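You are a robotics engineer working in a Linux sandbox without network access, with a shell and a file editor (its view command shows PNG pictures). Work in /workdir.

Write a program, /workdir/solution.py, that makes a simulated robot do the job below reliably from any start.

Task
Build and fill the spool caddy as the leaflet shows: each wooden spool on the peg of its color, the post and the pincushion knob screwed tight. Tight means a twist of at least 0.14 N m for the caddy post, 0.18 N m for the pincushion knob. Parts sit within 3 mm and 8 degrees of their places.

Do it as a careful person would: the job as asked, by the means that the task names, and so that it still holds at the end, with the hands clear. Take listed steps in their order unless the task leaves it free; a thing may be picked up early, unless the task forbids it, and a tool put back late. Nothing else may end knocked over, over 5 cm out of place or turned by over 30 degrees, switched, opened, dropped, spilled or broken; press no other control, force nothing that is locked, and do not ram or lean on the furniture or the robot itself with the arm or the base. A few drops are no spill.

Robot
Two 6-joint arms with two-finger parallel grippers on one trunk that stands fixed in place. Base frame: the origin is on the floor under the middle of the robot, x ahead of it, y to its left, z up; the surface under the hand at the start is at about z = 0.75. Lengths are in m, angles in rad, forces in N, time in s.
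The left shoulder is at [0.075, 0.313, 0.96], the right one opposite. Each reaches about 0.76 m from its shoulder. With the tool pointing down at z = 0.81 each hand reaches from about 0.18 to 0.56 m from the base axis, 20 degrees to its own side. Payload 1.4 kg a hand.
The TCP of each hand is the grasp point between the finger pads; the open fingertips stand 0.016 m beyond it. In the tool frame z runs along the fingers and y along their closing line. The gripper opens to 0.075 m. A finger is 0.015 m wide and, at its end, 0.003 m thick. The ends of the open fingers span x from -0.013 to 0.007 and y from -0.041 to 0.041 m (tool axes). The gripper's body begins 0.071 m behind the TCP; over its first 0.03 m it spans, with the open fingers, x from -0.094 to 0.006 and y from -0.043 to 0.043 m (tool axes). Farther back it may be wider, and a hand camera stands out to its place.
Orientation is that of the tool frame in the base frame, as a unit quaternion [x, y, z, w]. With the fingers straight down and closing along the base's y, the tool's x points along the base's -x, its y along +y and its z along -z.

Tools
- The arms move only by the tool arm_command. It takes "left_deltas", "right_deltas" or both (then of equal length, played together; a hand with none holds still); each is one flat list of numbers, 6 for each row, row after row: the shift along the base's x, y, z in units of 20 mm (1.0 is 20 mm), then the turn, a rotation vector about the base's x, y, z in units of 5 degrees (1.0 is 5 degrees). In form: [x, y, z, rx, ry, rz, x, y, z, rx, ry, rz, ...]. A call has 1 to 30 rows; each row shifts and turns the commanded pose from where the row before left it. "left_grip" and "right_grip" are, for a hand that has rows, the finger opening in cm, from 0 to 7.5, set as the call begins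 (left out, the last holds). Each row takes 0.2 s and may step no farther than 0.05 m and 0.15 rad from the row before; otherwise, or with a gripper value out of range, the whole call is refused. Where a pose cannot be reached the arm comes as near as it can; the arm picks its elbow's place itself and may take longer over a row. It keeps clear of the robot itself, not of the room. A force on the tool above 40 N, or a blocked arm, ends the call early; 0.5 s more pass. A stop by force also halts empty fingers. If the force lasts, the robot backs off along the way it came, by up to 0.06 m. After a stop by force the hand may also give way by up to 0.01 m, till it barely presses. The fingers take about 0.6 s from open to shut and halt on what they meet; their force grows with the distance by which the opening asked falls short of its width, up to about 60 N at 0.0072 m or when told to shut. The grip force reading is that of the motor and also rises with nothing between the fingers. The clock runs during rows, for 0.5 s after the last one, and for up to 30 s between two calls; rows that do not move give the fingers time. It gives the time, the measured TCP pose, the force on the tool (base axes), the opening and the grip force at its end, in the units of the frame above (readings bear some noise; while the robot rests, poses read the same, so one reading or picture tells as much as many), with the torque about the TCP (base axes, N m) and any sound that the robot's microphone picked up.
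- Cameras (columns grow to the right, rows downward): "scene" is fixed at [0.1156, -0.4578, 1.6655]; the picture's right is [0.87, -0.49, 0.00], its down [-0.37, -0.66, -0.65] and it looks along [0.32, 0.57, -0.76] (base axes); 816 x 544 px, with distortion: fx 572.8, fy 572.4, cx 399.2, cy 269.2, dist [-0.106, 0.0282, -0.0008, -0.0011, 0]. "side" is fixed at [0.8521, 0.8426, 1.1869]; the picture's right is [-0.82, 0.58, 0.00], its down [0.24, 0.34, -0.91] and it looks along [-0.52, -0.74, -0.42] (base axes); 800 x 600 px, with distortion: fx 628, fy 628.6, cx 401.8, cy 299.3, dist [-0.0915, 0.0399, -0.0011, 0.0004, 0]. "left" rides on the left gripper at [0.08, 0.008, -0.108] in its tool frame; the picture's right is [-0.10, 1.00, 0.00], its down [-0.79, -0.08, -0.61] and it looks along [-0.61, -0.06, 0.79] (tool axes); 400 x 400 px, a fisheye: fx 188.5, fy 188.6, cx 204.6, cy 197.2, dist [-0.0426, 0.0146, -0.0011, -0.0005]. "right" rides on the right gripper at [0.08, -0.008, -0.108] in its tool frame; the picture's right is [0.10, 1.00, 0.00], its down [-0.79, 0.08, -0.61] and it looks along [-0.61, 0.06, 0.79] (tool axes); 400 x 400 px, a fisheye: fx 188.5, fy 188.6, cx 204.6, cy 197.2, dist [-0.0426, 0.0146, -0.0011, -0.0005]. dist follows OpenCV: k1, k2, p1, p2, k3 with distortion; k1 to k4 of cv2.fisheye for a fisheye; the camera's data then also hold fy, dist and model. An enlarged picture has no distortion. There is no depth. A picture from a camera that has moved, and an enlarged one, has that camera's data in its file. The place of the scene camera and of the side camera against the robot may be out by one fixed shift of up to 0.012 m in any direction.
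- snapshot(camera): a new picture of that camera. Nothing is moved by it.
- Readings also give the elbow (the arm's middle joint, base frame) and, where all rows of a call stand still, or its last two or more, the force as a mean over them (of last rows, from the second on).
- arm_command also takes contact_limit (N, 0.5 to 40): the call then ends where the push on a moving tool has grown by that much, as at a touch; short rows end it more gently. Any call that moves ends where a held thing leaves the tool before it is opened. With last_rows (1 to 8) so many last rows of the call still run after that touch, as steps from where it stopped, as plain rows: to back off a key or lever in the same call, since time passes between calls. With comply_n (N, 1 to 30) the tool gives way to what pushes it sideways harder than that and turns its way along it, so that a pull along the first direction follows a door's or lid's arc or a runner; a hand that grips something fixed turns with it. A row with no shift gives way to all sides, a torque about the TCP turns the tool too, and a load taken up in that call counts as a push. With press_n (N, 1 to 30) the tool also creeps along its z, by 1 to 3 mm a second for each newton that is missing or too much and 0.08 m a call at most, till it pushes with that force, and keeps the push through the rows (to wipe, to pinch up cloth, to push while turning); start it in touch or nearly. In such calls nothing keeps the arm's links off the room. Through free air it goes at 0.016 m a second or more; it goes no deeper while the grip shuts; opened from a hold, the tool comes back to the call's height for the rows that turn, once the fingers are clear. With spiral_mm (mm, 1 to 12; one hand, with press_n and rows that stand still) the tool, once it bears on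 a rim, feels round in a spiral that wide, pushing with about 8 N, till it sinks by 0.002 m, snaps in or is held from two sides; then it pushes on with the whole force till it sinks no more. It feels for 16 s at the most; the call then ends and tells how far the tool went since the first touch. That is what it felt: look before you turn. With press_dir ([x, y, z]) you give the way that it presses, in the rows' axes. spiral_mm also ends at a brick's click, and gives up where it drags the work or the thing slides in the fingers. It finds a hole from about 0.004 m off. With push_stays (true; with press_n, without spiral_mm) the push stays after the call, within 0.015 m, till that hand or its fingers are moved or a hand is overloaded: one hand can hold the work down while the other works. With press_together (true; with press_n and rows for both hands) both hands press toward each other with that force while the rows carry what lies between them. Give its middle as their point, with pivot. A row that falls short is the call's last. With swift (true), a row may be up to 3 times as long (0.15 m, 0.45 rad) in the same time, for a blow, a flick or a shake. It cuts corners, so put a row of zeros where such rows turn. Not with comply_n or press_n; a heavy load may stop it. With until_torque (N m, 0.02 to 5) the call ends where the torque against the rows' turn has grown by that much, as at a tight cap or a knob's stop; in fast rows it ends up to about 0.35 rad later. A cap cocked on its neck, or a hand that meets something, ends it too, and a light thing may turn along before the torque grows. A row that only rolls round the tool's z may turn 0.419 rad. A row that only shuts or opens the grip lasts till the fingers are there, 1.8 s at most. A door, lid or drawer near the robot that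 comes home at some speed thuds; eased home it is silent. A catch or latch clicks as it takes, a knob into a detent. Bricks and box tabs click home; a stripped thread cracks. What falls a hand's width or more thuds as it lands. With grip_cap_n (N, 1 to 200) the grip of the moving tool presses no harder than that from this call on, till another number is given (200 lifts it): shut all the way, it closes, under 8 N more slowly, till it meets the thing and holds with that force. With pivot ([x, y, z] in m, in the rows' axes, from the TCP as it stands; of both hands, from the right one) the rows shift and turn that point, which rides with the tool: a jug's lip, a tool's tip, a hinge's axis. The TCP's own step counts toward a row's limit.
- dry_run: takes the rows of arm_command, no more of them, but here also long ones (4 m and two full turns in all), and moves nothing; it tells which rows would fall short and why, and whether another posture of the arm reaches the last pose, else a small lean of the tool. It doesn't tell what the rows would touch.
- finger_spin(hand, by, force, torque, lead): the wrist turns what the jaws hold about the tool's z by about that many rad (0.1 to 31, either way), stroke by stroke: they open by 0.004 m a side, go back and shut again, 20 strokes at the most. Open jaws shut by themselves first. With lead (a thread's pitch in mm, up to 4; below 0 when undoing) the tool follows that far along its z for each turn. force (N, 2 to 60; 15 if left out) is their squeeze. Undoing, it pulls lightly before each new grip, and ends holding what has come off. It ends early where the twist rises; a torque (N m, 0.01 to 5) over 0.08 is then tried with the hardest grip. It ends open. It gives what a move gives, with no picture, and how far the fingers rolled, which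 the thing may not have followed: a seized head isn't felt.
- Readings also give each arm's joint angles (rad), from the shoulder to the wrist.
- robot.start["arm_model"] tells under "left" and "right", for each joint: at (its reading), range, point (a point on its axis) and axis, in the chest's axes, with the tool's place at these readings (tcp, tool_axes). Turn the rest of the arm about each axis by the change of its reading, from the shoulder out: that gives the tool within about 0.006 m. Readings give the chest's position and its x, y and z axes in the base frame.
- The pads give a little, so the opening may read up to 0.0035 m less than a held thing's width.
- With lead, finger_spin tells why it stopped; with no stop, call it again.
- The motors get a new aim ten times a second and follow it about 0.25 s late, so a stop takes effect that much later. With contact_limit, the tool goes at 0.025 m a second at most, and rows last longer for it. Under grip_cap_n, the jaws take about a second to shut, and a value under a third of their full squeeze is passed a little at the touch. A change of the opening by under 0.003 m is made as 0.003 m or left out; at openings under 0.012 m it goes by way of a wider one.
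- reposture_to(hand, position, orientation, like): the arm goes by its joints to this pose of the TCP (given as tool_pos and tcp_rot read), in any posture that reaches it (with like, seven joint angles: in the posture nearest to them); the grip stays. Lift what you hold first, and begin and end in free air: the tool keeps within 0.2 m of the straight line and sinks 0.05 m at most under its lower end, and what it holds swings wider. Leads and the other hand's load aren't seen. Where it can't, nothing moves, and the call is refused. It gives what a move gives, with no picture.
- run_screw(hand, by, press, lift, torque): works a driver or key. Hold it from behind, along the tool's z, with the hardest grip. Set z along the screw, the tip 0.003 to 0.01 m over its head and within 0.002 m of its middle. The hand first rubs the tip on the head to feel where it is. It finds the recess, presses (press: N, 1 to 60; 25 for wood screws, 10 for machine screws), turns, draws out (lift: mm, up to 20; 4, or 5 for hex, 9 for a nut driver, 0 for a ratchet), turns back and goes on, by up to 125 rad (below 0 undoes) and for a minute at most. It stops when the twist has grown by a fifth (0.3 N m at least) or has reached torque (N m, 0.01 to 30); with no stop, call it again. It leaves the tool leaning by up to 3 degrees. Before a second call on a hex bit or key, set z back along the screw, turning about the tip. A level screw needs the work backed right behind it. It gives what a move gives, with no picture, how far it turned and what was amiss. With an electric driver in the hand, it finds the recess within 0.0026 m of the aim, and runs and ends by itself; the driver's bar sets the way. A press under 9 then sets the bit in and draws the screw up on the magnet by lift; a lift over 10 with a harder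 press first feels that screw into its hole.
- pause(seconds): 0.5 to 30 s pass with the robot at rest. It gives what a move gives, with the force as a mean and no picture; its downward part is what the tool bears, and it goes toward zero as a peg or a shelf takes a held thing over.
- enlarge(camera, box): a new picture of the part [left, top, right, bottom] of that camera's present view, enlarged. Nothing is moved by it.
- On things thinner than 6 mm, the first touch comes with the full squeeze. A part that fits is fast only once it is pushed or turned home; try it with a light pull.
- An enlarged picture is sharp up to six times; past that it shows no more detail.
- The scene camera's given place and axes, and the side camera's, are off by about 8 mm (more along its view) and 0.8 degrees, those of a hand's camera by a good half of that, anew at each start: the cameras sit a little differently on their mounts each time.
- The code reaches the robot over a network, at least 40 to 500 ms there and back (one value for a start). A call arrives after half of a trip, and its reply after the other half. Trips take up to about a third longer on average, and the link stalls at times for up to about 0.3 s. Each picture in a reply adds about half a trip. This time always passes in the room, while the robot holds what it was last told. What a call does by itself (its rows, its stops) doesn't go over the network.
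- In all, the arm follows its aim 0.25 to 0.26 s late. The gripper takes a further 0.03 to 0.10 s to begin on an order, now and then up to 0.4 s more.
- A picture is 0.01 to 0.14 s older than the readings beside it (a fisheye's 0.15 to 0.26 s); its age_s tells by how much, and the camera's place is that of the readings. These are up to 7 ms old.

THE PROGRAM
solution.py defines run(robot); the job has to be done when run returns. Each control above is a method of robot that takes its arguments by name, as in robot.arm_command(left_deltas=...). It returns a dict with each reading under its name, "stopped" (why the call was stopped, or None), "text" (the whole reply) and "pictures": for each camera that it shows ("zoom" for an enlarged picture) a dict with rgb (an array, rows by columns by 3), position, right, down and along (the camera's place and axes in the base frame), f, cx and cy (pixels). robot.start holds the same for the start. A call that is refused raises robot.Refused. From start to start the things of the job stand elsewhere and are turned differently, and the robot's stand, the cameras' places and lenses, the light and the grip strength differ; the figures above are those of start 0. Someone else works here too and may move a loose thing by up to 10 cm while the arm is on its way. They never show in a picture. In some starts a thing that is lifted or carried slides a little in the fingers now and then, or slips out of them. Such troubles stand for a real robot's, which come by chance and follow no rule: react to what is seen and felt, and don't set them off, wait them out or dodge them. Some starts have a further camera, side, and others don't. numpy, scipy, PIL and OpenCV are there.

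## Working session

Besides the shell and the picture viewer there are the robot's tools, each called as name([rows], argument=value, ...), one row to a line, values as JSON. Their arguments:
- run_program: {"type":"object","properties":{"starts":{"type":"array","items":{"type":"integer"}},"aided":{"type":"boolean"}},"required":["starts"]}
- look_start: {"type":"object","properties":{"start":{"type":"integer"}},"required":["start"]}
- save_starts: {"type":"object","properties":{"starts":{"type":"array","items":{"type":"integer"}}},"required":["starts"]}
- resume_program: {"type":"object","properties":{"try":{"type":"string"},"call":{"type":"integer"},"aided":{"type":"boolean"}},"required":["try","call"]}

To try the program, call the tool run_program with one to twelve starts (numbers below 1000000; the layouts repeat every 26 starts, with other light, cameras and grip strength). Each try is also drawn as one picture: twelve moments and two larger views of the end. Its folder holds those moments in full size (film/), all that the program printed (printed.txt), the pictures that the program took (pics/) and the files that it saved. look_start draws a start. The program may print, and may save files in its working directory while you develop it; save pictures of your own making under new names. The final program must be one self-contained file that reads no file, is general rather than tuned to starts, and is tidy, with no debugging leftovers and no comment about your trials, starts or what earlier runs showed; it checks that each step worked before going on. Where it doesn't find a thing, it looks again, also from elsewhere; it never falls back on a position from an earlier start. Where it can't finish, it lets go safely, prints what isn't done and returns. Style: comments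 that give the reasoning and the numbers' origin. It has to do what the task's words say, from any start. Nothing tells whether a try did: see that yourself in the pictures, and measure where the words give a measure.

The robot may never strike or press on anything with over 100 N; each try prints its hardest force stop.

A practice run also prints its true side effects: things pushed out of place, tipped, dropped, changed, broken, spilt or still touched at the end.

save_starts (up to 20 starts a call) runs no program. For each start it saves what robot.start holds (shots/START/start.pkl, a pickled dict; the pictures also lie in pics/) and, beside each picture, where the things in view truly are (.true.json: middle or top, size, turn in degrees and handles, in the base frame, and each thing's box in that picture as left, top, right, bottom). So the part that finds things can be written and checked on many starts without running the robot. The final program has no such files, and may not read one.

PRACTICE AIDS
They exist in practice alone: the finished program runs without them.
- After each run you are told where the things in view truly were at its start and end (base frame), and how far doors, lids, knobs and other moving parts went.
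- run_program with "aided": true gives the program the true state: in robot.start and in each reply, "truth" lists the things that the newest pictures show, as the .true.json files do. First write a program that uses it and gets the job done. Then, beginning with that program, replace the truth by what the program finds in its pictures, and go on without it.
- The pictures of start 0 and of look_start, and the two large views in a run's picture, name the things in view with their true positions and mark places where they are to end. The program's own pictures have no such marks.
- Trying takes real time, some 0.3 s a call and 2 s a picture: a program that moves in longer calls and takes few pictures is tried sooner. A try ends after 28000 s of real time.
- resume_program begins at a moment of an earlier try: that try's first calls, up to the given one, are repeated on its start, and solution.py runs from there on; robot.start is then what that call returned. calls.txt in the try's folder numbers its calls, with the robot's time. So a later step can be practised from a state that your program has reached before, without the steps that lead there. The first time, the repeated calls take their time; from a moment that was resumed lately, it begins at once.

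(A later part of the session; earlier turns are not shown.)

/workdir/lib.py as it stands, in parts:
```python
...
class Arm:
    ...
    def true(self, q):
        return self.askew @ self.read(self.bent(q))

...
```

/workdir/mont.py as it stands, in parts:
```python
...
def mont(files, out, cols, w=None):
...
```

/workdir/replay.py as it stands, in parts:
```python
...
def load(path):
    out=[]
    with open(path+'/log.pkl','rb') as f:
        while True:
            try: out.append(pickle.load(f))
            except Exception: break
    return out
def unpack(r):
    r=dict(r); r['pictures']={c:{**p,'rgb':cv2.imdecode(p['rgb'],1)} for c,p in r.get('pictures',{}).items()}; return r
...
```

```bash
cd /workdir && cat dev/log.py dev/x1.py dev/x3lib.py dev/x3.py dev/x4.py replay.py mont.py
```

```text
import pickle, time, traceback, io, sys, builtins
np.set_printoptions(precision=2, suppress=True, linewidth=220)
class Logged:
    """Wraps the robot: records every call for offline replay."""
    def __init__(s, robot):
        s.r = robot; s.start = robot.start; s.Refused = robot.Refused; s.f = open('log.pkl', 'wb'); s.n = 0; s.truth = {}
        s.clock = robot.start['clock']; s.put('start', {}, robot.start)
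    def put(s, name, k, r):
        r = dict(r); r['pictures'] = {c: {**p, 'rgb': cv2.imencode('.png', p['rgb'])[1]} for c, p in r.get('pictures', {}).items()}
        pickle.dump((name, k, r), s.f); s.f.flush(); s.clock = r.get('clock', s.clock); s.n += 1
        for t in r.get('truth', []): s.truth[t['name']] = t
    def __getattr__(s, name):
        def f(**k):
            try: r = getattr(s.r, name)(**k)
            except s.Refused as e:
                pickle.dump((name, k, {'refused': str(e)}), s.f); s.f.flush(); raise
            s.put(name, k, r); return r
        return f
_OUT = []
def say(*a):
    line = ' '.join(('%.2f' % x if isinstance(x, float) else str(x)) for x in a)
    if _OUT: _OUT[0].write('[%d %.0f] ' % (_OUT[1].n, _OUT[1].clock) + line + '\n'); _OUT[0].flush()
    else: print(line)
def logged(main):
    def run(robot):
        if type(robot).__name__ == 'Replay': return main(robot)
        r = Logged(robot); _OUT[:] = [open('say.txt', 'w'), r]; t = time.time()
        try: main(r)
        except Exception: say(traceback.format_exc()); print(traceback.format_exc()[-700:])
        say('real time', time.time() - t)
    return run
def draw(view, items, k=2):
    im = cv2.resize(view.rgb[..., ::-1], None, fx=k, fy=k, interpolation=cv2.INTER_CUBIC)
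    for shape, T in items:
        for u in visible_edges(view, shape, T, [i for i in items if i[1] is not T and hasattr(i[0], 'cast')], 5)[1]:
            cv2.circle(im, tuple(np.round(((u + 0.5) * k - 0.5) * 16).astype(int).tolist()), 14, (255, 255, 0), -1, cv2.LINE_AA, 4)
    return im


class _P(pickle.Pickler):
    def persistent_id(s, o):
        if o is s.robot: return 'robot'
        if isinstance(o, (type, Shape, type(say))) or isinstance(o, Shape):
            for k, v in globals().items():
                if v is o and k[0] != '_': return 'g:' + k
class _U(pickle.Unpickler):
    def persistent_load(s, k): return s.robot if k == 'robot' else globals()[k[2:]]
def save_state(robot, name, state):
    with open('state_%s.pkl' % name, 'wb') as f:
        p = _P(f); p.robot = robot; p.dump(state)
    say('STATE', name, 'after call', robot.n - 1)
def load_state(robot, path):
    u = _U(open(path, 'rb')); u.robot = robot; return u.load()
def setup(robot):
    rig = Rig(robot)
    for arm in rig.arms: rig.move(arm, arm.sweep(rig.home(arm)), settle=0, grip=0.075)
    view = rig.look_fixed('scene', np.array([(x, y, 0.75) for x in (0.35, 0.7) for y in (-0.2, 0.45)]))
    fit = find_base(view, (0.52, 0.1), 0.35, 0.75)
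    say('scene base', fit.T[:3, 3] * 1000, yaw_of(fit.T) / DEG, fit.support)
    rough = shift(*view.on_level(view.project(fit.T[:3, 3]), 0.75)) @ turn(2, yaw_of(fit.T))
    base = rig.calibrate(rough)
    say('base', base[:3, 3] * 1000, yaw_of(base) / DEG, robot.truth.get('caddy base', {}).get('centre'))
    e = rig.calibration.fun[:-64].reshape(-1, 6); say('n', len(e), 'rms', e.std(0))
    for arm in rig.arms: say(arm.name, 'off', arm.offset * 1000, 'sag', arm.sag * 1000, 'play', arm.play * 1000, 'cam', between(arm.camera_read, arm.camera) * 1000, 'lag', arm.lag.ravel() * 1000)
    say('anchor', rig.calibration.x[4:].reshape(2, 5, 6)[:, 3:].ravel())
    for name in rig.fixed:
        view = rig.look_fixed(name, ball(base[:3, 3], 0.13)); fit = find_base(view, base[:2, 3], 0.06, base[2, 3])
        if fit: rig.fixed[name] = base @ inverse(fit.T) @ rig.fixed[name]; say(name, fit.support)
    return rig, base
import copy
def bearing(arm, p): return np.arctan2(p[1] - arm.mount[1], p[0] - arm.mount[0])
def span(shape, T, extra=0.0): return ball(T[:3, 3] + T[:3, 2] * shape.height / 2, max(shape.radius, shape.height / 2) + extra)
def get_setup(robot, saved):
    if robot.start['clock'] > 1: return load_state(robot, saved)
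    rig, base = setup(robot); rig.calibration = None; save_state(robot, 'cal', (rig, base))
    return rig, base
def travel(rig, arm, T, high=0.93, **k):
    a = arm.true(arm.goal); a = shift(z=max(0, high - a[2, 3])) @ a; b = shift(z=max(0, high - T[2, 3])) @ T
    p1 = arm.line(a, 0.12); p2 = arm.sweep(arm.solve(b), p1[-1]); p3 = arm.line(shift(z=0.015) @ T, 0.1, b)
    assert arm.margin(np.r_[p1, p2, p3]).min() > -0.2, 'reach'
    rig.arrive(arm, arm.solve(T), np.r_[p1, p2, p3], **k)
def err(arm, T): return between(T, arm.tool) * np.repeat([1000, 1 / DEG], 3)
def pick(rig, arm, shape, T, tool, width, tag, squeeze=0.005):
    rel = T[:3, 3] + T[:3, 2] * shape.height / 2
    travel(rig, arm, shift(z=0.05) @ tool, grip=width + 0.016)
    v = rig.look(arm, span(shape, T, 0.02)); f = Fit([(v, shape)], slide(v, shape, T, 0.012), doubt(0.004, 0.03))
    d = f.T[:3, 3] + f.T[:3, 2] * shape.height / 2 - rel
    say(tag, 'hover err', err(arm, shift(z=0.05) @ tool), 'part moved', d * 1000, 'sup', f.support, 'tilt', tilt_of(f.T) / DEG)
    tool = pose(position=d) @ tool; up = shift(z=0.035) @ tool
    q = arm.solve(up); rig.move(arm, np.r_[arm.sweep(q + LEAD_IN), np.linspace(q + LEAD_IN, q, 4), arm.line(tool, 0.05, up)]); say(tag, 'grasp err', err(arm, tool), arm.force)
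    held = inverse(arm.tool) @ f.T
    r = rig.move(arm, grip=width - squeeze, settle=3); say(tag, 'opening', arm.opening * 1000, r[arm.name + '_finger_force'])
    rig.move(arm, arm.line(shift(z=0.05) @ tool))
    v = rig.look(arm, span(shape, arm.tool @ held, 0.008)); f = Fit([(v, shape)], slide(v, shape, arm.tool @ held, 0.004), doubt(0.003, 0.06))
    cv2.imwrite(tag + '_held.png', draw(v, [(shape, f.T)]))
    new = inverse(arm.tool) @ f.T; say(tag, 'in hand change', between(held, new) * np.repeat([1000, 1 / DEG], 3), 'sup', f.support, 'sd', np.sqrt(np.diag(np.linalg.inv(f.information))) * 1000)
    return new
def gauge(rig, arm, shape, held, base, seat, tag, others=(), cams=('scene', 'side')):
    """held part's foot relative to the seat (base frame point), from the hand's camera; compared with the fixed ones"""
    T = arm.tool @ held
    v = rig.look(arm, np.r_[span(shape, T, 0.008), ball(carry(base, seat[None])[0], 0.05)])
    b = Fit([(v, BASE)], slide(v, BASE, base, 0.005, [(shape, T)]), doubt(0.005, 0.01), [(shape, T)] + list(others))
    f = Fit([(v, shape)], slide(v, shape, T, 0.003), doubt(0.003, 0.06), [(BASE, b.T)] + list(others))
    cv2.imwrite(tag + '.png', draw(v, [(shape, f.T), (BASE, b.T)]))
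    rel = inverse(b.T) @ f.T; world = base @ rel; loc = turn(2, -yaw_of(arm.tool @ turn(2, np.pi)))[:3, :3]
    off = world[:3, 3] - carry(base, seat[None])[0]
    line = [tag, 'off', loc @ off * 1000, 'lean', loc @ world[:3, 2] / DEG, 'sup', b.support, f.support, 'base', between(base, b.T)[[0, 1, 2, 5]] * 1000]
    if cams:
        sights = [(View({'rgb': v.rgb, 'f': v.f, 'cx': v.centre[0], 'cy': v.centre[1]}, base @ inverse(b.T) @ v.T), shape)]; sights[0][0].covered = v.covered
        for c in cams:
            w = rig.look_fixed(c, np.r_[span(shape, T, 0.008), ball(base[:3, 3], 0.09)])
            bb = Fit([(w, BASE)], slide(w, BASE, base, 0.005), doubt(0.002, 0.002), [(shape, world)] + list(others)); w.T = base @ inverse(bb.T) @ w.T
            g = Fit([sights[0], (w, shape)], world, doubt(0.003, 0.06), [(BASE, base)] + list(others), reaches=(4, 3, 2, 2)); g1 = Fit([(w, shape)], g.T, doubt(1e-5, 1e-5), reaches=(2,))
            line += [c, loc @ (g.T[:3, 3] - world[:3, 3]) * 1000, g1.support]
    say(*line)
    return inverse(arm.tool) @ f.T, world, off, b.T
def align(rig, arm, shape, held, base, tip, tag, others=(), tol=0.0007, tries=4, cams=('scene', 'side')):
    for i in range(tries):
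        held, world, off, seen = gauge(rig, arm, shape, held, base, tip, '%s_%d' % (tag, i), others, cams if i == 0 else ())
        lean = np.cross(world[:3, 2], UP)
        if length(off[:2]) < tol and length(lean) < 1.5 * DEG and off[2] < 0.006 or i == tries - 1: return held, off
        correct(rig, arm, held, -off + 0.003 * UP, lean, length(off[:2]) < 0.0045)
def correct(rig, arm, held, move, lean, freeze):
    J = between(arm.tool @ held, arm.true(arm.now + 1e-4 * np.eye(6)) @ held).T[:5] / 1e-4
    w = 1 / np.array([1e-4] * 3 + [0.01] * 2); led = np.r_[0.0 if freeze else 1.0, np.ones(5)]
    A = J * w[:, None] * led; dq = np.linalg.solve(A.T @ A + np.eye(6) / 0.04 ** 2, A.T @ (w * np.r_[move, lean[:2]]))
    q = np.where(led > 0, arm.now + dq, arm.goal); rig.arrive(arm, q, led=led); say('   dq', dq * 1000, 'miss', (arm.now - q) * 1000)
def truth_at(robot, name): return np.array(robot.truth[name]['centre'])
@logged
def run(robot):
    rig, base = get_setup(robot, '/workdir/state_cal4.pkl')
    arm = rig.left; others = []; arm.lag[:, 0] = -0.005, 0.005
    for colour, mode in (('green', 'direct'), ('yellow', 'spiral'), ('orange', 'direct'), ('red', 'spiral2'), ('white', 'sweep'), ('purple', 'direct')):
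        rig.look_fixed('scene', ball(np.array([0.5, 0.3, 0.75]), 0.3))
        t = robot.truth[colour + ' wooden spool']; shape = spool_shape(colour)
        if t['tilt'] > 5: continue
        T = shift(*(np.array(t['centre']) - 0.02 * UP)); pitch = {'green': 42, 'yellow': 42, 'orange': 32, 'red': 30, 'white': 15, 'purple': 25}[colour] * DEG
        tool = pose(position=T[:3, 3] + 0.031 * UP) @ tool_facing(bearing(arm, T[:3, 3]), pitch) @ shift(0.003, 0, -0.003)
        if arm.margin(arm.solve(tool)) < 0: continue
        held = pick(rig, arm, shape, T, tool, 0.0295, colour)
        tip = np.r_[PEGS[colour], 49.4] * MM; P = carry(base, tip[None])[0]
        cur = arm.tool @ held; cur = nudged(cur, np.r_[0, 0, 0, np.cross(cur[:3, 2], UP)])
        part = pose(position=P + 0.008 * UP) @ turn(2, bearing(arm, P) - bearing(arm, T[:3, 3])) @ pose(cur[:3, :3])
        travel(rig, arm, part @ inverse(held), high=0.89)
        held, off = align(rig, arm, shape, held, base, tip, colour, others, tol=0.0007 if mode == 'direct' else 0.002)
        start = arm.true(arm.goal); t0 = robot.clock
        if mode == 'direct':
            rig.move(arm, arm.line(shift(z=-off[2] - 0.006) @ start, 0.025))
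        elif mode == 'sweep':
            low = shift(z=-off[2] - 0.005) @ start; y = start[:3, 1] * 0.003
            path = [arm.line(low, 0.025)]; prev = low
            for d in (y, -y, 0 * y):
                nxt = pose(position=d) @ low; path.append(arm.line(nxt, 0.005, prev)); prev = nxt
            rig.move(arm, np.vstack(path))
        else:
            if mode == 'spiral2': rig.move(arm, arm.line(pose(position=start[:3, 1] * 0.002) @ start)); gauge(rig, arm, shape, held, base, tip, colour + '_pre', others, ())
            r = rig.call('arm_command', left_deltas=[0.0] * 12, press_n=4, spiral_mm=4, press_dir=[0, 0, -1]); say(r['stopped'], '|', r['text'].split('chest axes')[-1][-300:])
            arm.told = arm.read(arm.q); arm.goal = arm.now
        say(mode, 'took', robot.clock - t0, 'F', arm.force)
        held, world, off, seen = gauge(rig, arm, shape, held, base, tip, colour + '_in', others, ())
        if off[2] > -0.002:
            say('NOT IN'); rig.move(arm, arm.line(shift(z=0.015) @ start)); held, off = align(rig, arm, shape, held, base, tip, colour + 'b', others, tol=0.0005, tries=6)
            rig.move(arm, arm.line(shift(z=-off[2] - 0.006) @ arm.true(arm.goal), 0.025)); held, world, off, seen = gauge(rig, arm, shape, held, base, tip, colour + '_in2', others, ())
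        if off[2] > -0.02: rig.move(arm, arm.line(shift(z=-0.024 - off[2]) @ arm.true(arm.goal), 0.04)); held, world, off, seen = gauge(rig, arm, shape, held, base, tip, colour + '_low', others, ())
        rig.move(arm, grip=0.040, settle=2)
        rig.move(arm, arm.line(shift(z=0.05) @ arm.true(arm.goal)))
        seat = base @ shift(*(np.r_[PEGS[colour], 20] * MM))
        gauge(rig, arm, shape, inverse(arm.tool) @ seat, base, tip, colour + '_done', others, ()); others.append((shape, seat))
    travel(rig, arm, arm.true(rig.home(arm)))
def orbit(arm, T, centre, a, dz=0.0, step=0.12):
    n = int(abs(a) / step) + 1; u = np.arange(1, n + 1) / n
    Ts = shift(z=dz * u) @ pose(position=centre) @ turn(2, a * u) @ pose(position=-centre) @ T
    return arm.solve(Ts), Ts[-1]
@logged
def run(robot):
    rig, base = get_setup(robot, '/workdir/state_cal4.pkl')
    arm = rig.left; arm.lag[:, 0] = -0.005, 0.005
    rig.look_fixed('scene', ball(np.array([0.5, 0.3, 0.75]), 0.3)); c = truth_at(robot, 'caddy post')
    travel(rig, arm, pose(position=c + [-0.02, 0, 0.12]) @ tool_facing(bearing(arm, c), -10 * DEG))
    v = rig.look(arm, ball(c, 0.08)); fits = []
    for a in np.arange(0, 360, 15) * DEG:
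        T = shift(*c) @ turn(2, a) @ turn(1, np.pi / 2) @ shift(z=-0.055)
        fits.append(Fit([(v, POST)], slide(v, POST, T, 0.012), doubt(0.006, 0.15)))
    f = max(fits, key=lambda f: f.support); say('post', f.support, f.T[:3, 3] * 1000, f.T[:3, 2]); cv2.imwrite('post.png', draw(v, [(POST, f.T)]))
    up = np.arctan2(f.T[1, 2], f.T[0, 2]); grip = f.T[:3, 3] + 0.047 * f.T[:3, 2]
    opts = [(pose(position=grip) @ tool_facing(h, p * DEG) @ shift(0.003, 0, -0.005), p) for h, p in ((up, -38), (up + np.pi, 48))]
    say([(arm.solve(T), p) for T, p in opts])
    tool, p = max(opts, key=lambda o: min(arm.margin(arm.solve(o[0])), 0.1) - 0.0001 * o[1])
    held = pick(rig, arm, POST, f.T, tool, 0.024, 'post')
    if p > 0:
        spot = np.array([0.33, 0.2, 0.7505]); best = max((arm.margin(arm.solve(pose(position=spot) @ turn(2, a) @ inverse(held))), a) for a in np.arange(0, 6.28, 0.1))
        part = pose(position=spot) @ turn(2, best[1]); say('set down', best)
        travel(rig, arm, shift(z=0.02) @ part @ inverse(held), high=0.88)
        rig.move(arm, arm.line(shift(z=-0.002) @ part @ inverse(held), 0.03)); say('down', err(arm, part @ inverse(held)), arm.force)
        rig.move(arm, grip=0.05, settle=3); rig.move(arm, arm.line(part @ inverse(held) @ shift(z=-0.06)))
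        tool = pose(position=spot + 0.066 * UP) @ tool_facing(bearing(arm, spot), 38 * DEG) @ shift(0.003, 0, -0.003)
        held = pick(rig, arm, POST, part, tool, 0.027, 'post2')
    tip = np.array([0, 0, 0.0338]); P = carry(base, tip[None])[0]
    h0 = yaw_of(inverse(held) @ turn(2, np.pi)); b = bearing(arm, P)
    def tool_at(d, z): return pose(position=P + z * UP) @ turn(2, b + d - h0) @ inverse(held)
    ds = np.arange(-110, 111, 5) * DEG; ok = [d for d in ds if arm.margin(arm.solve(tool_at(d, 0))) > 0.03]; say('headings', min(ok) / DEG, max(ok) / DEG)
    hi, lo = min(max(ok), 50 * DEG), max(min(ok), -50 * DEG)
    travel(rig, arm, tool_at(hi, 0.008), high=0.92)
    held, off = align(rig, arm, POST, held, base, tip, 'al', tol=0.0008, tries=5)
    save_state(robot, 'stud', (rig, base, held, off, hi, lo))
    rig.move(arm, arm.line(shift(z=-off[2] - 0.006) @ arm.true(arm.goal), 0.025))
    held, world, off, seen = gauge(rig, arm, POST, held, base, tip, 'in', (), ()); say('F', arm.force)
    rig.move(arm, arm.line(shift(z=-0.004) @ arm.true(arm.goal), 0.025))
    held, world, off, seen = gauge(rig, arm, POST, held, base, tip, 'in2', (), ()); say('F', arm.force)
    G = inverse(held); width = arm.opening
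    for k in range(14):
        centre = seen[:3, 3]
        qs, T = orbit(arm, arm.true(arm.goal), centre, lo - hi)
        r = rig.move(arm, qs); say('stroke', k, 'F', arm.force, 'M', r['left_moment'], 'err', err(arm, T), r['text'].split('chest axes')[-1][-120:] if 'sound' in r['text'] or 'hear' in r['text'] else '')
        rig.move(arm, grip=width + 0.012, settle=2)
        base = shift(*seen[:2, 3], base[2, 3]) @ turn(2, yaw_of(seen)); P = carry(base, tip[None])[0]
        qs, T = orbit(arm, tool_at(lo, off[2]), P, hi - lo, step=0.14); rig.move(arm, qs)
        _, world, off, seen = gauge(rig, arm, POST, inverse(arm.tool) @ pose(position=P + off[2] * UP), base, tip, 's%d' % k, (), ())
        say('   base yaw', yaw_of(seen) / DEG, 'err', err(arm, T))
        if length(off[:2]) > 0.004: break
        rig.move(arm, grip=width - 0.005, settle=2); rig.move(arm, arm.line(shift(z=-0.004) @ arm.true(arm.goal)), settle=0)
    rig.move(arm, grip=0.06, settle=3); rig.move(arm, arm.line(arm.true(arm.goal) @ shift(z=-0.08)))
import pickle, cv2, numpy as np
def load(path):
    out=[]
    with open(path+'/log.pkl','rb') as f:
        while True:
            try: out.append(pickle.load(f))
            except Exception: break
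    return out
def unpack(r):
    r=dict(r); r['pictures']={c:{**p,'rgb':cv2.imdecode(p['rgb'],1)} for c,p in r.get('pictures',{}).items()}; return r
class Ended(BaseException): pass
class Replay:
    offline=True
    class Refused(Exception): pass
    def __init__(s,path,until=None):
        s.log=load(path); s.start=unpack(s.log[0][2]); s.n=1; s.until=until or len(s.log); s.truth={t['name']:t for t in s.start.get('truth',[])}; s.clock=0
    def __getattr__(s,name):
        if name.startswith('__'): raise AttributeError(name)
        def f(**k):
            if s.n>=s.until: raise Ended('end of log at %d'%s.n)
            n,kk,r=s.log[s.n]
            if n!=name: raise Ended('call %d: log has %s, program calls %s'%(s.n,n,name))
            s.n+=1
            if 'refused' in r: raise s.Refused(r['refused'])
            for t in r.get('truth',[]): s.truth[t['name']]=t
            s.clock=r.get('clock',s.clock)
            return unpack(r)
        return f
import sys, cv2, numpy as np
def mont(files, out, cols, w=None):
    ims=[cv2.imread(f) if isinstance(f,str) else f for f in files]
    if w: ims=[cv2.resize(i,(w,int(i.shape[0]*w/i.shape[1])),interpolation=cv2.INTER_AREA if w<i.shape[1] else cv2.INTER_CUBIC) for i in ims]
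    H=max(i.shape[0] for i in ims); W=max(i.shape[1] for i in ims)
    rows=(len(ims)+cols-1)//cols
    M=np.zeros((rows*H,cols*W,3),np.uint8)
    for k,i in enumerate(ims):
        M[k//cols*H:k//cols*H+i.shape[0],k%cols*W:k%cols*W+i.shape[1]]=i
    cv2.imwrite(out,M)
if __name__=='__main__':
    mont(sys.argv[4:],sys.argv[1],int(sys.argv[2]),int(sys.argv[3]) or None)
```

View /workdir/start0/pics/000_scene.png

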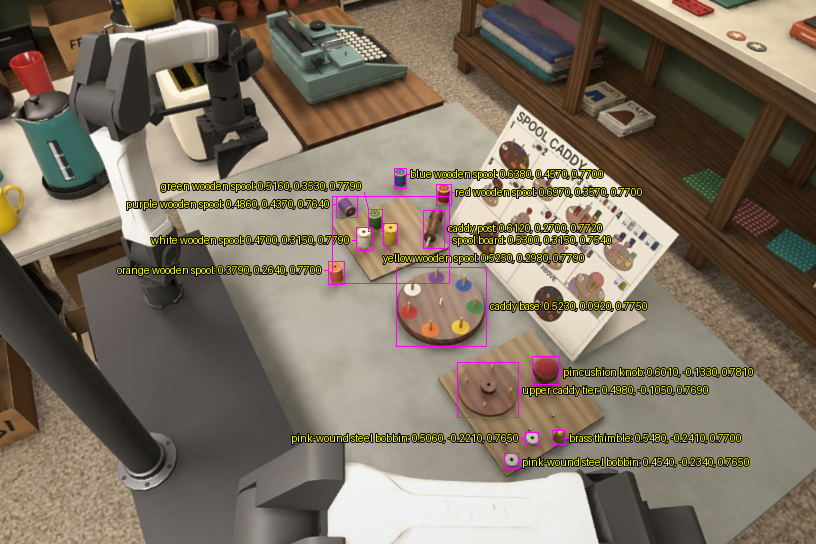

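```bash
cd /workdir && ls shots runs runs/013_start4 && python3 -c "
import json
t=json.load(open('shots/0/pics/000_scene.true.json')) if __import__('os').path.exists('shots/0/pics/000_scene.true.json') else None
print(t)
" ; ls shots/0/pics; cat runs/013_start4/printed.txt | tail -30
```

```text
runs:
001_start0
004_start0
005_start0
005_start4
005_start6
006_start0
007_start4
008_start0
008_start4
009_start0
009_start4
010_start4
011_start4
012_start4
013_start4

runs/013_start4:
al_0.png
al_1.png
calls.txt
film
film.png
in.png
in2.png
log.pkl
pics
post.png
post2_held.png
post_held.png
printed.txt
s0.png
s1.png
s10.png
s11.png
s2.png
s3.png
s4.png
s5.png
s6.png
s7.png
s8.png
s9.png
say.txt
solution.py
state_stud.pkl

shots:
0
1
10
11
12
13
14
15
2
3
4
5
6
7
8
9
{'time_s': 0.0, 'things': [{'name': 'caddy base', 'centre': [0.523, 0.092, 0.775], 'size': [0.176, 0.176, 0.05], 'yaw': -101.0, 'tilt': 0, 'foot_top_z': [0.75, 0.8], 'box': [396, 267, 486, 346]}, {'name': 'green wooden spool', 'centre': [0.516, 0.353, 0.779], 'size': [0.03, 0.029, 0.04], 'yaw': -168.0, 'tilt': 0, 'foot_top_z': [0.759, 0.799], 'box': [368, 209, 382, 231]}, {'name': 'white wooden spool', 'centre': [0.47, 0.315, 0.779], 'size': [0.03, 0.029, 0.04], 'yaw': 180.0, 'tilt': 0, 'foot_top_z': [0.759, 0.799], 'box': [356, 227, 372, 250]}, {'name': 'red wooden spool', 'centre': [0.697, 0.357, 0.77], 'size': [0.03, 0.029, 0.04], 'yaw': 95.0, 'tilt': 0, 'foot_top_z': [0.75, 0.79], 'box': [436, 184, 451, 205]}, {'name': 'purple wooden spool', 'centre': [0.486, 0.437, 0.764], 'size': [0.03, 0.029, 0.04], 'yaw': 4.0, 'tilt': 90, 'foot_top_z': [0.746, 0.783], 'box': [336, 196, 357, 217]}, {'name': 'yellow wooden spool', 'centre': [0.525, 0.298, 0.779], 'size': [0.03, 0.029, 0.04], 'yaw': -5.0, 'tilt': 0, 'foot_top_z':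 [0.759, 0.799], 'box': [383, 223, 397, 245]}, {'name': 'blue wooden spool', 'centre': [0.638, 0.457, 0.77], 'size': [0.03, 0.029, 0.04], 'yaw': -156.0, 'tilt': 0, 'foot_top_z': [0.75, 0.79], 'box': [394, 168, 406, 188]}, {'name': 'orange wooden spool', 'centre': [0.379, 0.264, 0.77], 'size': [0.03, 0.029, 0.04], 'yaw': -92.0, 'tilt': 0, 'foot_top_z': [0.75, 0.79], 'box': [328, 261, 344, 284]}, {'name': 'upper caddy tier', 'centre': [0.498, -0.105, 0.769], 'size': [0.106, 0.106, 0.021], 'yaw': -90.0, 'tilt': 0, 'foot_top_z': [0.759, 0.78], 'box': [457, 362, 518, 417]}, {'name': 'pink-wound steel bobbin', 'centre': [0.454, -0.234, 0.765], 'size': [0.021, 0.02, 0.012], 'yaw': -163.0, 'tilt': 0, 'foot_top_z': [0.759, 0.77], 'box': [504, 453, 518, 468]}, {'name': 'pink-wound steel bobbin', 'centre': [0.506, -0.221, 0.765], 'size': [0.021, 0.02, 0.012], 'yaw': -90.0, 'tilt': 0, 'foot_top_z': [0.759, 0.77], 'box': [525, 432, 538, 447]}, {'name': 'pink-wound steel bobbin', 'centre': [0.433, -0.338, 0.756], 'size': [0.021, 0.02, 0.012], 'yaw': 144.0, 'tilt': 0, 'foot_top_z': [0.75, 0.761]}, {'name': 'brass thimble', 'centre': [0.548, -0.241, 0.77], 'size': [0.019, 0.019, 0.021], 'yaw': 180.0, 'tilt': 0, 'foot_top_z': [0.759, 0.78], 'box': [552, 430, 565, 444]}, {'name': 'caddy post', 'centre': [0.612, 0.27, 0.772], 'size': [0.03, 0.03, 0.11], 'yaw': -32.0, 'tilt': 87, 'foot_top_z': [0.751, 0.793], 'box': [423, 210, 444, 248]}, {'name': 'pincushion knob', 'centre': [0.601, -0.133, 0.781], 'size': [0.046, 0.046, 0.045], 'yaw': 55.0, 'tilt': 0, 'foot_top_z': [0.759, 0.804], 'box': [532, 356, 559, 384]}, {'name': 'spool board', 'centre': [0.53, 0.315, 0.754], 'size': [0.19, 0.19, 0.009], 'yaw': -90.0, 'tilt': 0, 'foot_top_z': [0.75, 0.759], 'box': [332, 196, 449, 283]}]}
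000_left.json
000_left.png
000_left.true.json
000_right.json
000_right.png
000_right.true.json
000_scene.json
000_scene.png
000_scene.true.json
000_side.json
000_side.png
000_side.true.json
```

```bash
cd /workdir && cat > lay.py <<'E'
import json,glob,numpy as np
def things(n):
    out={}
    for f in sorted(glob.glob(f'shots/{n}/pics/*.true.json')):
        for t in json.load(open(f))['things']:
            out[(t['name'],tuple(t['centre']))]=t
    return list(out.values())
if __name__=='__main__':
    import cv2
    ims=[]
    for n in range(16):
        im=np.full((440,560,3),220,np.uint8)
        P=lambda x,y:(int(280-y*430+30),int(430-x*470))
        for s in (1,-1):
            cv2.circle(im,P(0.06,0.3*s),4,(0,0,0),-1)
            for r in (0.3,0.6,0.7): cv2.ellipse(im,P(0.06,0.3*s),(int(r*430),int(r*470)),0,0,360,(180,180,180),1)
        col={'red':(0,0,255),'orange':(0,140,255),'yellow':(0,220,220),'green':(0,160,0),'blue':(255,0,0),'purple':(200,0,150),'white':(255,255,255),'pink-wound':(200,150,255),'brass':(0,120,150)}
        for t in sorted(things(n),key=lambda t:-t['size'][0]):
            x,y,z=t['centre']
            if 'board' in t['name']:
                a=np.radians(t['yaw']);R=np.array([[np.cos(a),-np.sin(a)],[np.sin(a),np.cos(a)]])
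                c=[P(*(R@np.array(k)*0.095+[x,y])) for k in ((1,1),(1,-1),(-1,-1),(-1,1))]
                cv2.polylines(im,[np.array(c)],True,(80,130,160),1);continue
            c=col.get(t['name'].split()[0],(40,60,100)); r=int(t['size'][0]*225)
            cv2.circle(im,P(x,y),r,c,-1 if t['size'][0]<0.06 else 2)
            if t['tilt']>5: cv2.putText(im,str(t['tilt']),(P(x,y)[0]+7,P(x,y)[1]),0,0.35,(0,0,0))
            if t['name']=='caddy post': cv2.putText(im,'P',(P(x,y)[0]-4,P(x,y)[1]+4),0,0.4,(255,255,255))
        cv2.putText(im,str(n),(5,20),0,0.7,(0,0,0),2)
        ims.append(im)
    from mont import mont
    mont(ims,'v/lay.png',4,480)
E
python3 lay.py; python3 - <<'E'
import sys; sys.path.insert(0,'/workdir')
import os; os.chdir('/workdir')
from lay import things
import collections
c=collections.Counter()
for n in range(16):
    T=things(n)
    print(n,len(T),[(t['name'].split()[0],t['tilt'],round(t['centre'][2],3)) for t in T if t['tilt']>5], 'side' if os.path.exists(f'shots/{n}/pics/000_side.png') else '')
print(set(t['name'] for n in range(16) for t in things(n)))
E
```

```text
0 16 [('purple', 90, 0.764), ('caddy', 87, 0.772)] side
1 16 [('red', 58, 0.773), ('caddy', 91, 0.764)] side
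2 16 [('blue', 62, 0.772), ('caddy', 91, 0.764)] side
3 16 [('green', 90, 0.764), ('caddy', 91, 0.764)] side
4 16 [('caddy', 91, 0.764)] side
5 16 [('red', 90, 0.764), ('caddy', 91, 0.764)] side
6 16 [('purple', 90, 0.764), ('caddy', 91, 0.764)] side
7 16 [('pink-wound', 90, 0.76), ('caddy', 91, 0.773)] side
8 16 [('pink-wound', 90, 0.76), ('caddy', 91, 0.764)] side
9 16 [('purple', 90, 0.764), ('caddy', 91, 0.773)] side
10 16 [('caddy', 91, 0.764)] side
11 16 [('caddy', 91, 0.764)] side
12 16 [('pink-wound', 90, 0.76), ('caddy', 91, 0.764)] side
13 16 [('green', 90, 0.764), ('caddy', 83, 0.771)] side
14 16 [('green', 90, 0.764), ('red', 90, 0.764), ('caddy', 91, 0.764)] side
15 16 [('orange', 90, 0.764), ('caddy', 84, 0.771)] side
{'bobbin board', 'brass thimble', 'caddy post', 'yellow wooden spool', 'pink-wound steel bobbin', 'purple wooden spool', 'blue wooden spool', 'green wooden spool', 'spool board', 'upper caddy tier', 'red wooden spool', 'white wooden spool', 'pincushion knob', 'orange wooden spool', 'caddy base'}
```

View /workdir/v/lay.png

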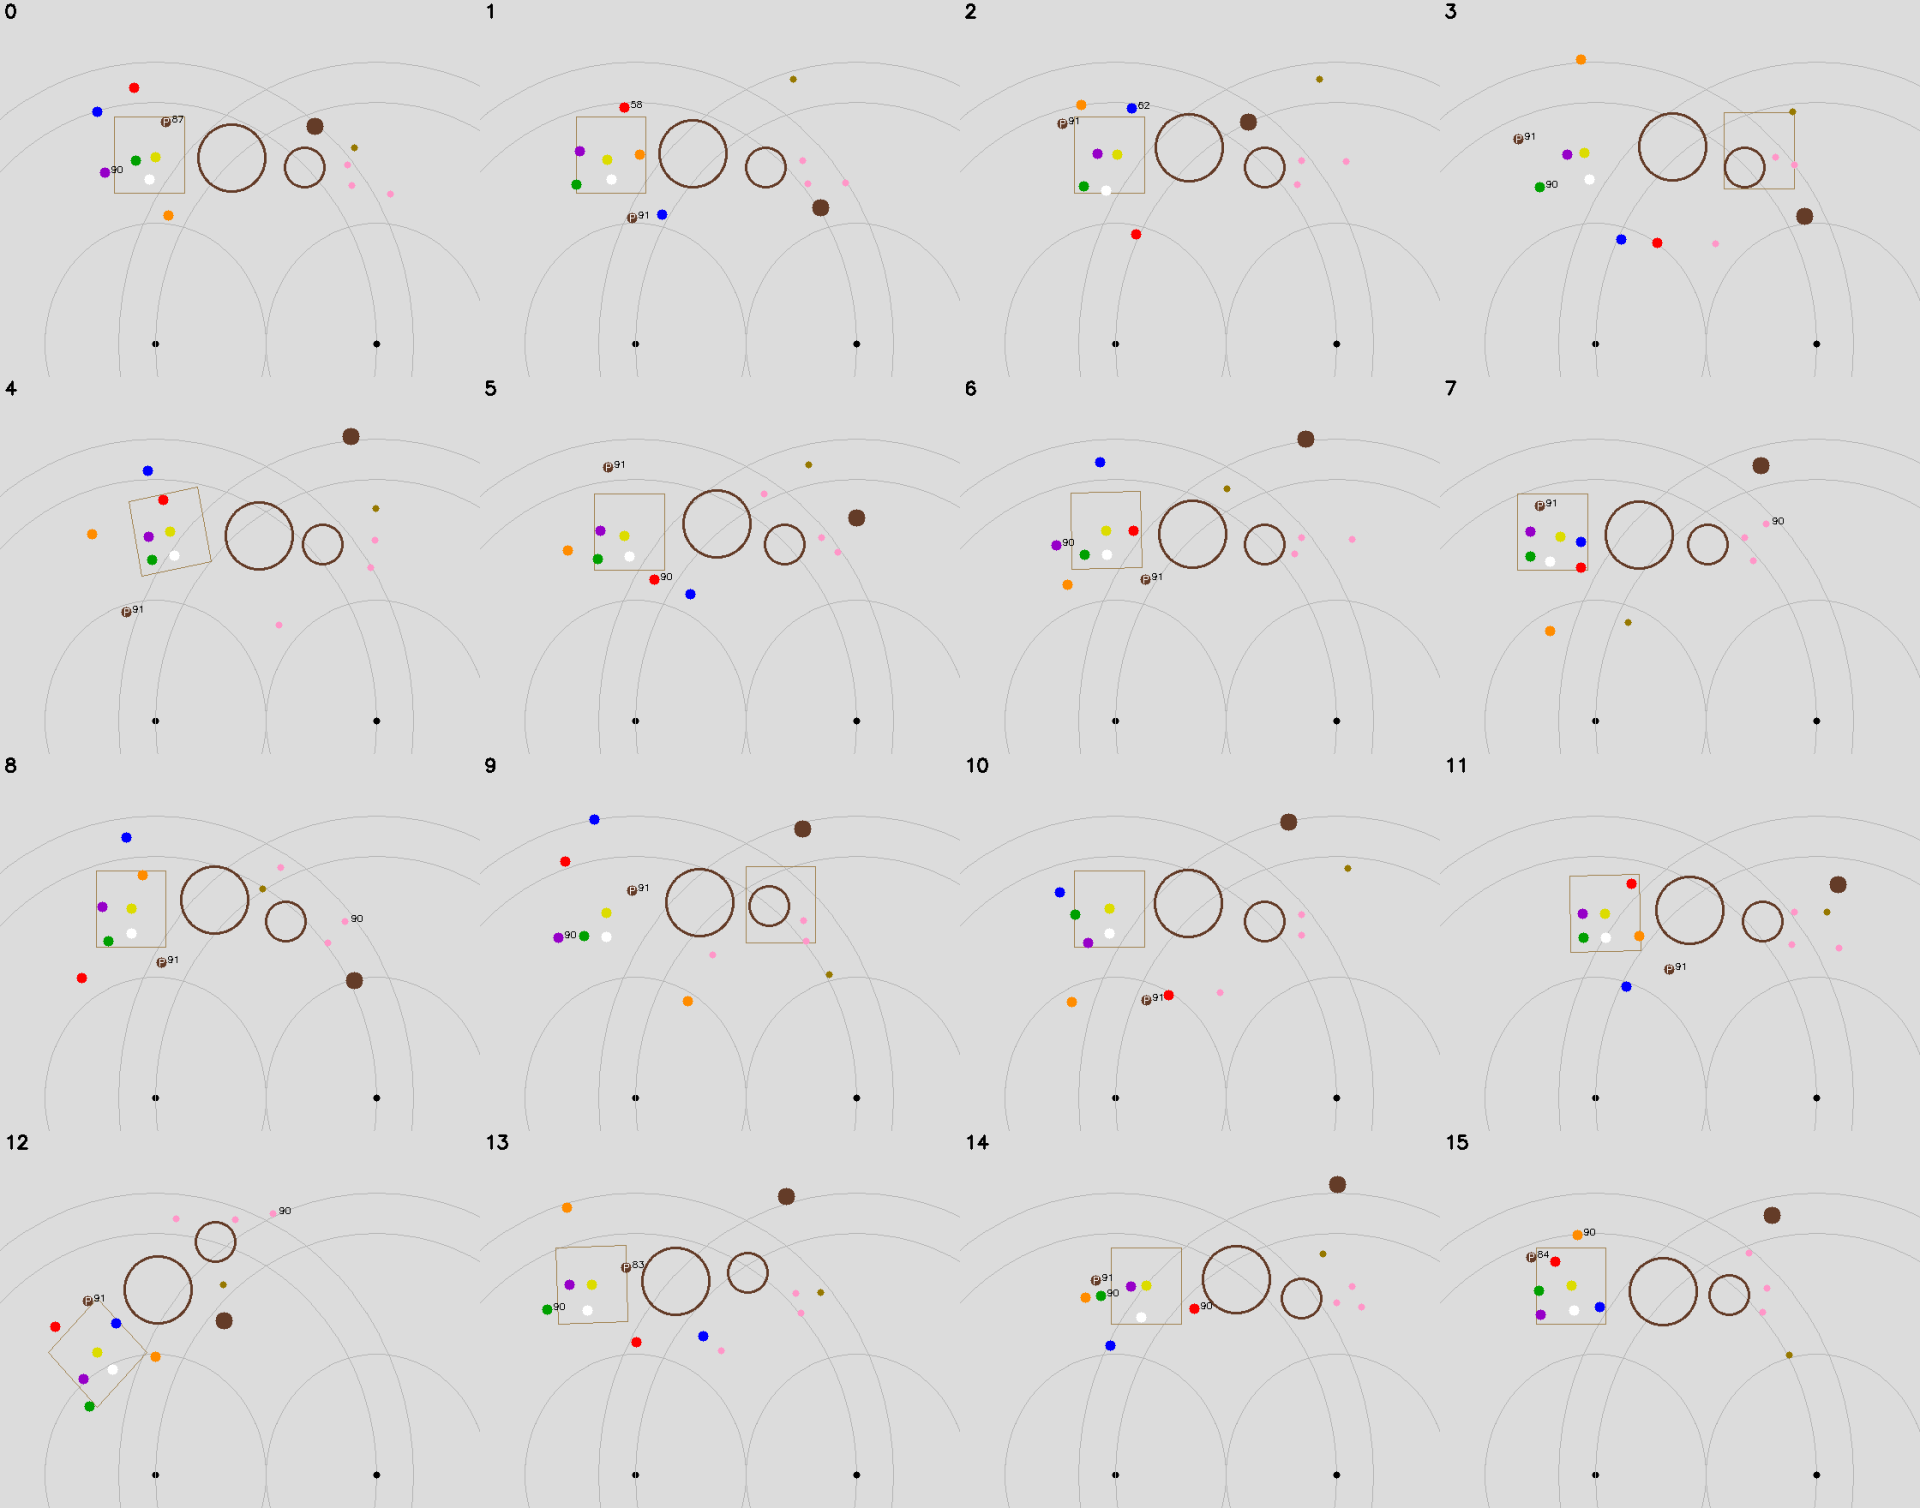

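```bash
cd /workdir && python3 mont.py v/scenes.png 4 500 $(for n in 1 2 3 5 7 8 9 10 11 12 13 14; do echo shots/$n/pics/000_scene.png; done) && python3 - <<'E'
import pickle,os
os.chdir('/workdir')
from replay import *
L=load('runs/013_start4')
print([(k.get('box'),unpack(r)['pictures']['zoom']['rgb'].shape,round(r['pictures']['zoom']['f'])) for n,k,r in L if n=='enlarge'][:8])
for n in range(16):
    s=pickle.load(open(f'shots/{n}/start.pkl','rb')); print(n,[ (c,np.round(p['position'],2).tolist()) for c,p in s['pictures'].items() if c in('scene','side')])
E
```

```text
[([346, 173, 705, 488], (542, 816, 3), 1101), ([150, 110, 257, 216], (400, 400, 3), 625), ([110, 75, 290, 228], (400, 400, 3), 312), ([121, 122, 282, 274], (400, 400, 3), 406), ([144, 70, 281, 214], (400, 400, 3), 406), ([147, 122, 288, 264], (400, 400, 3), 462), ([133, 81, 266, 266], (400, 400, 3), 338), ([302, 254, 413, 372], (542, 816, 3), 3025)]
0 [('scene', [0.12, -0.46, 1.67]), ('side', [0.85, 0.84, 1.19])]
1 [('scene', [0.97, -0.4, 1.56]), ('side', [0.04, 0.85, 1.15])]
2 [('scene', [1.08, 0.01, 1.63]), ('side', [0.16, -0.07, 1.86])]
3 [('scene', [1.11, 0.26, 1.52]), ('side', [-0.25, 1.15, 1.2])]
4 [('scene', [1.19, 0.09, 1.59]), ('side', [-0.03, -0.75, 1.16])]
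5 [('scene', [0.75, -0.67, 1.52]), ('side', [0.06, 1.2, 1.36])]
6 [('scene', [1.15, 0.17, 1.64]), ('side', [-0.35, -0.89, 1.28])]
7 [('scene', [1.06, -0.46, 1.45]), ('side', [-0.41, -0.78, 1.39])]
8 [('scene', [1.09, 0.56, 1.4]), ('side', [0.15, -1.2, 1.17])]
9 [('scene', [1.15, 0.41, 1.43]), ('side', [0.24, 0.97, 1.07])]
10 [('scene', [0.72, -0.54, 1.64]), ('side', [-0.06, 1.14, 1.31])]
11 [('scene', [0.87, 0.42, 1.49]), ('side', [0.03, 0.72, 1.18])]
12 [('scene', [0.63, -0.48, 1.37]), ('side', [-0.25, 0.6, 1.21])]
13 [('scene', [1.07, -0.3, 1.59]), ('side', [-0.19, 0.71, 1.25])]
14 [('scene', [0.13, -0.52, 1.65]), ('side', [0.65, -1.23, 1.33])]
15 [('scene', [0.24, 0.76, 1.54]), ('side', [-0.07, -0.72, 1.08])]
```

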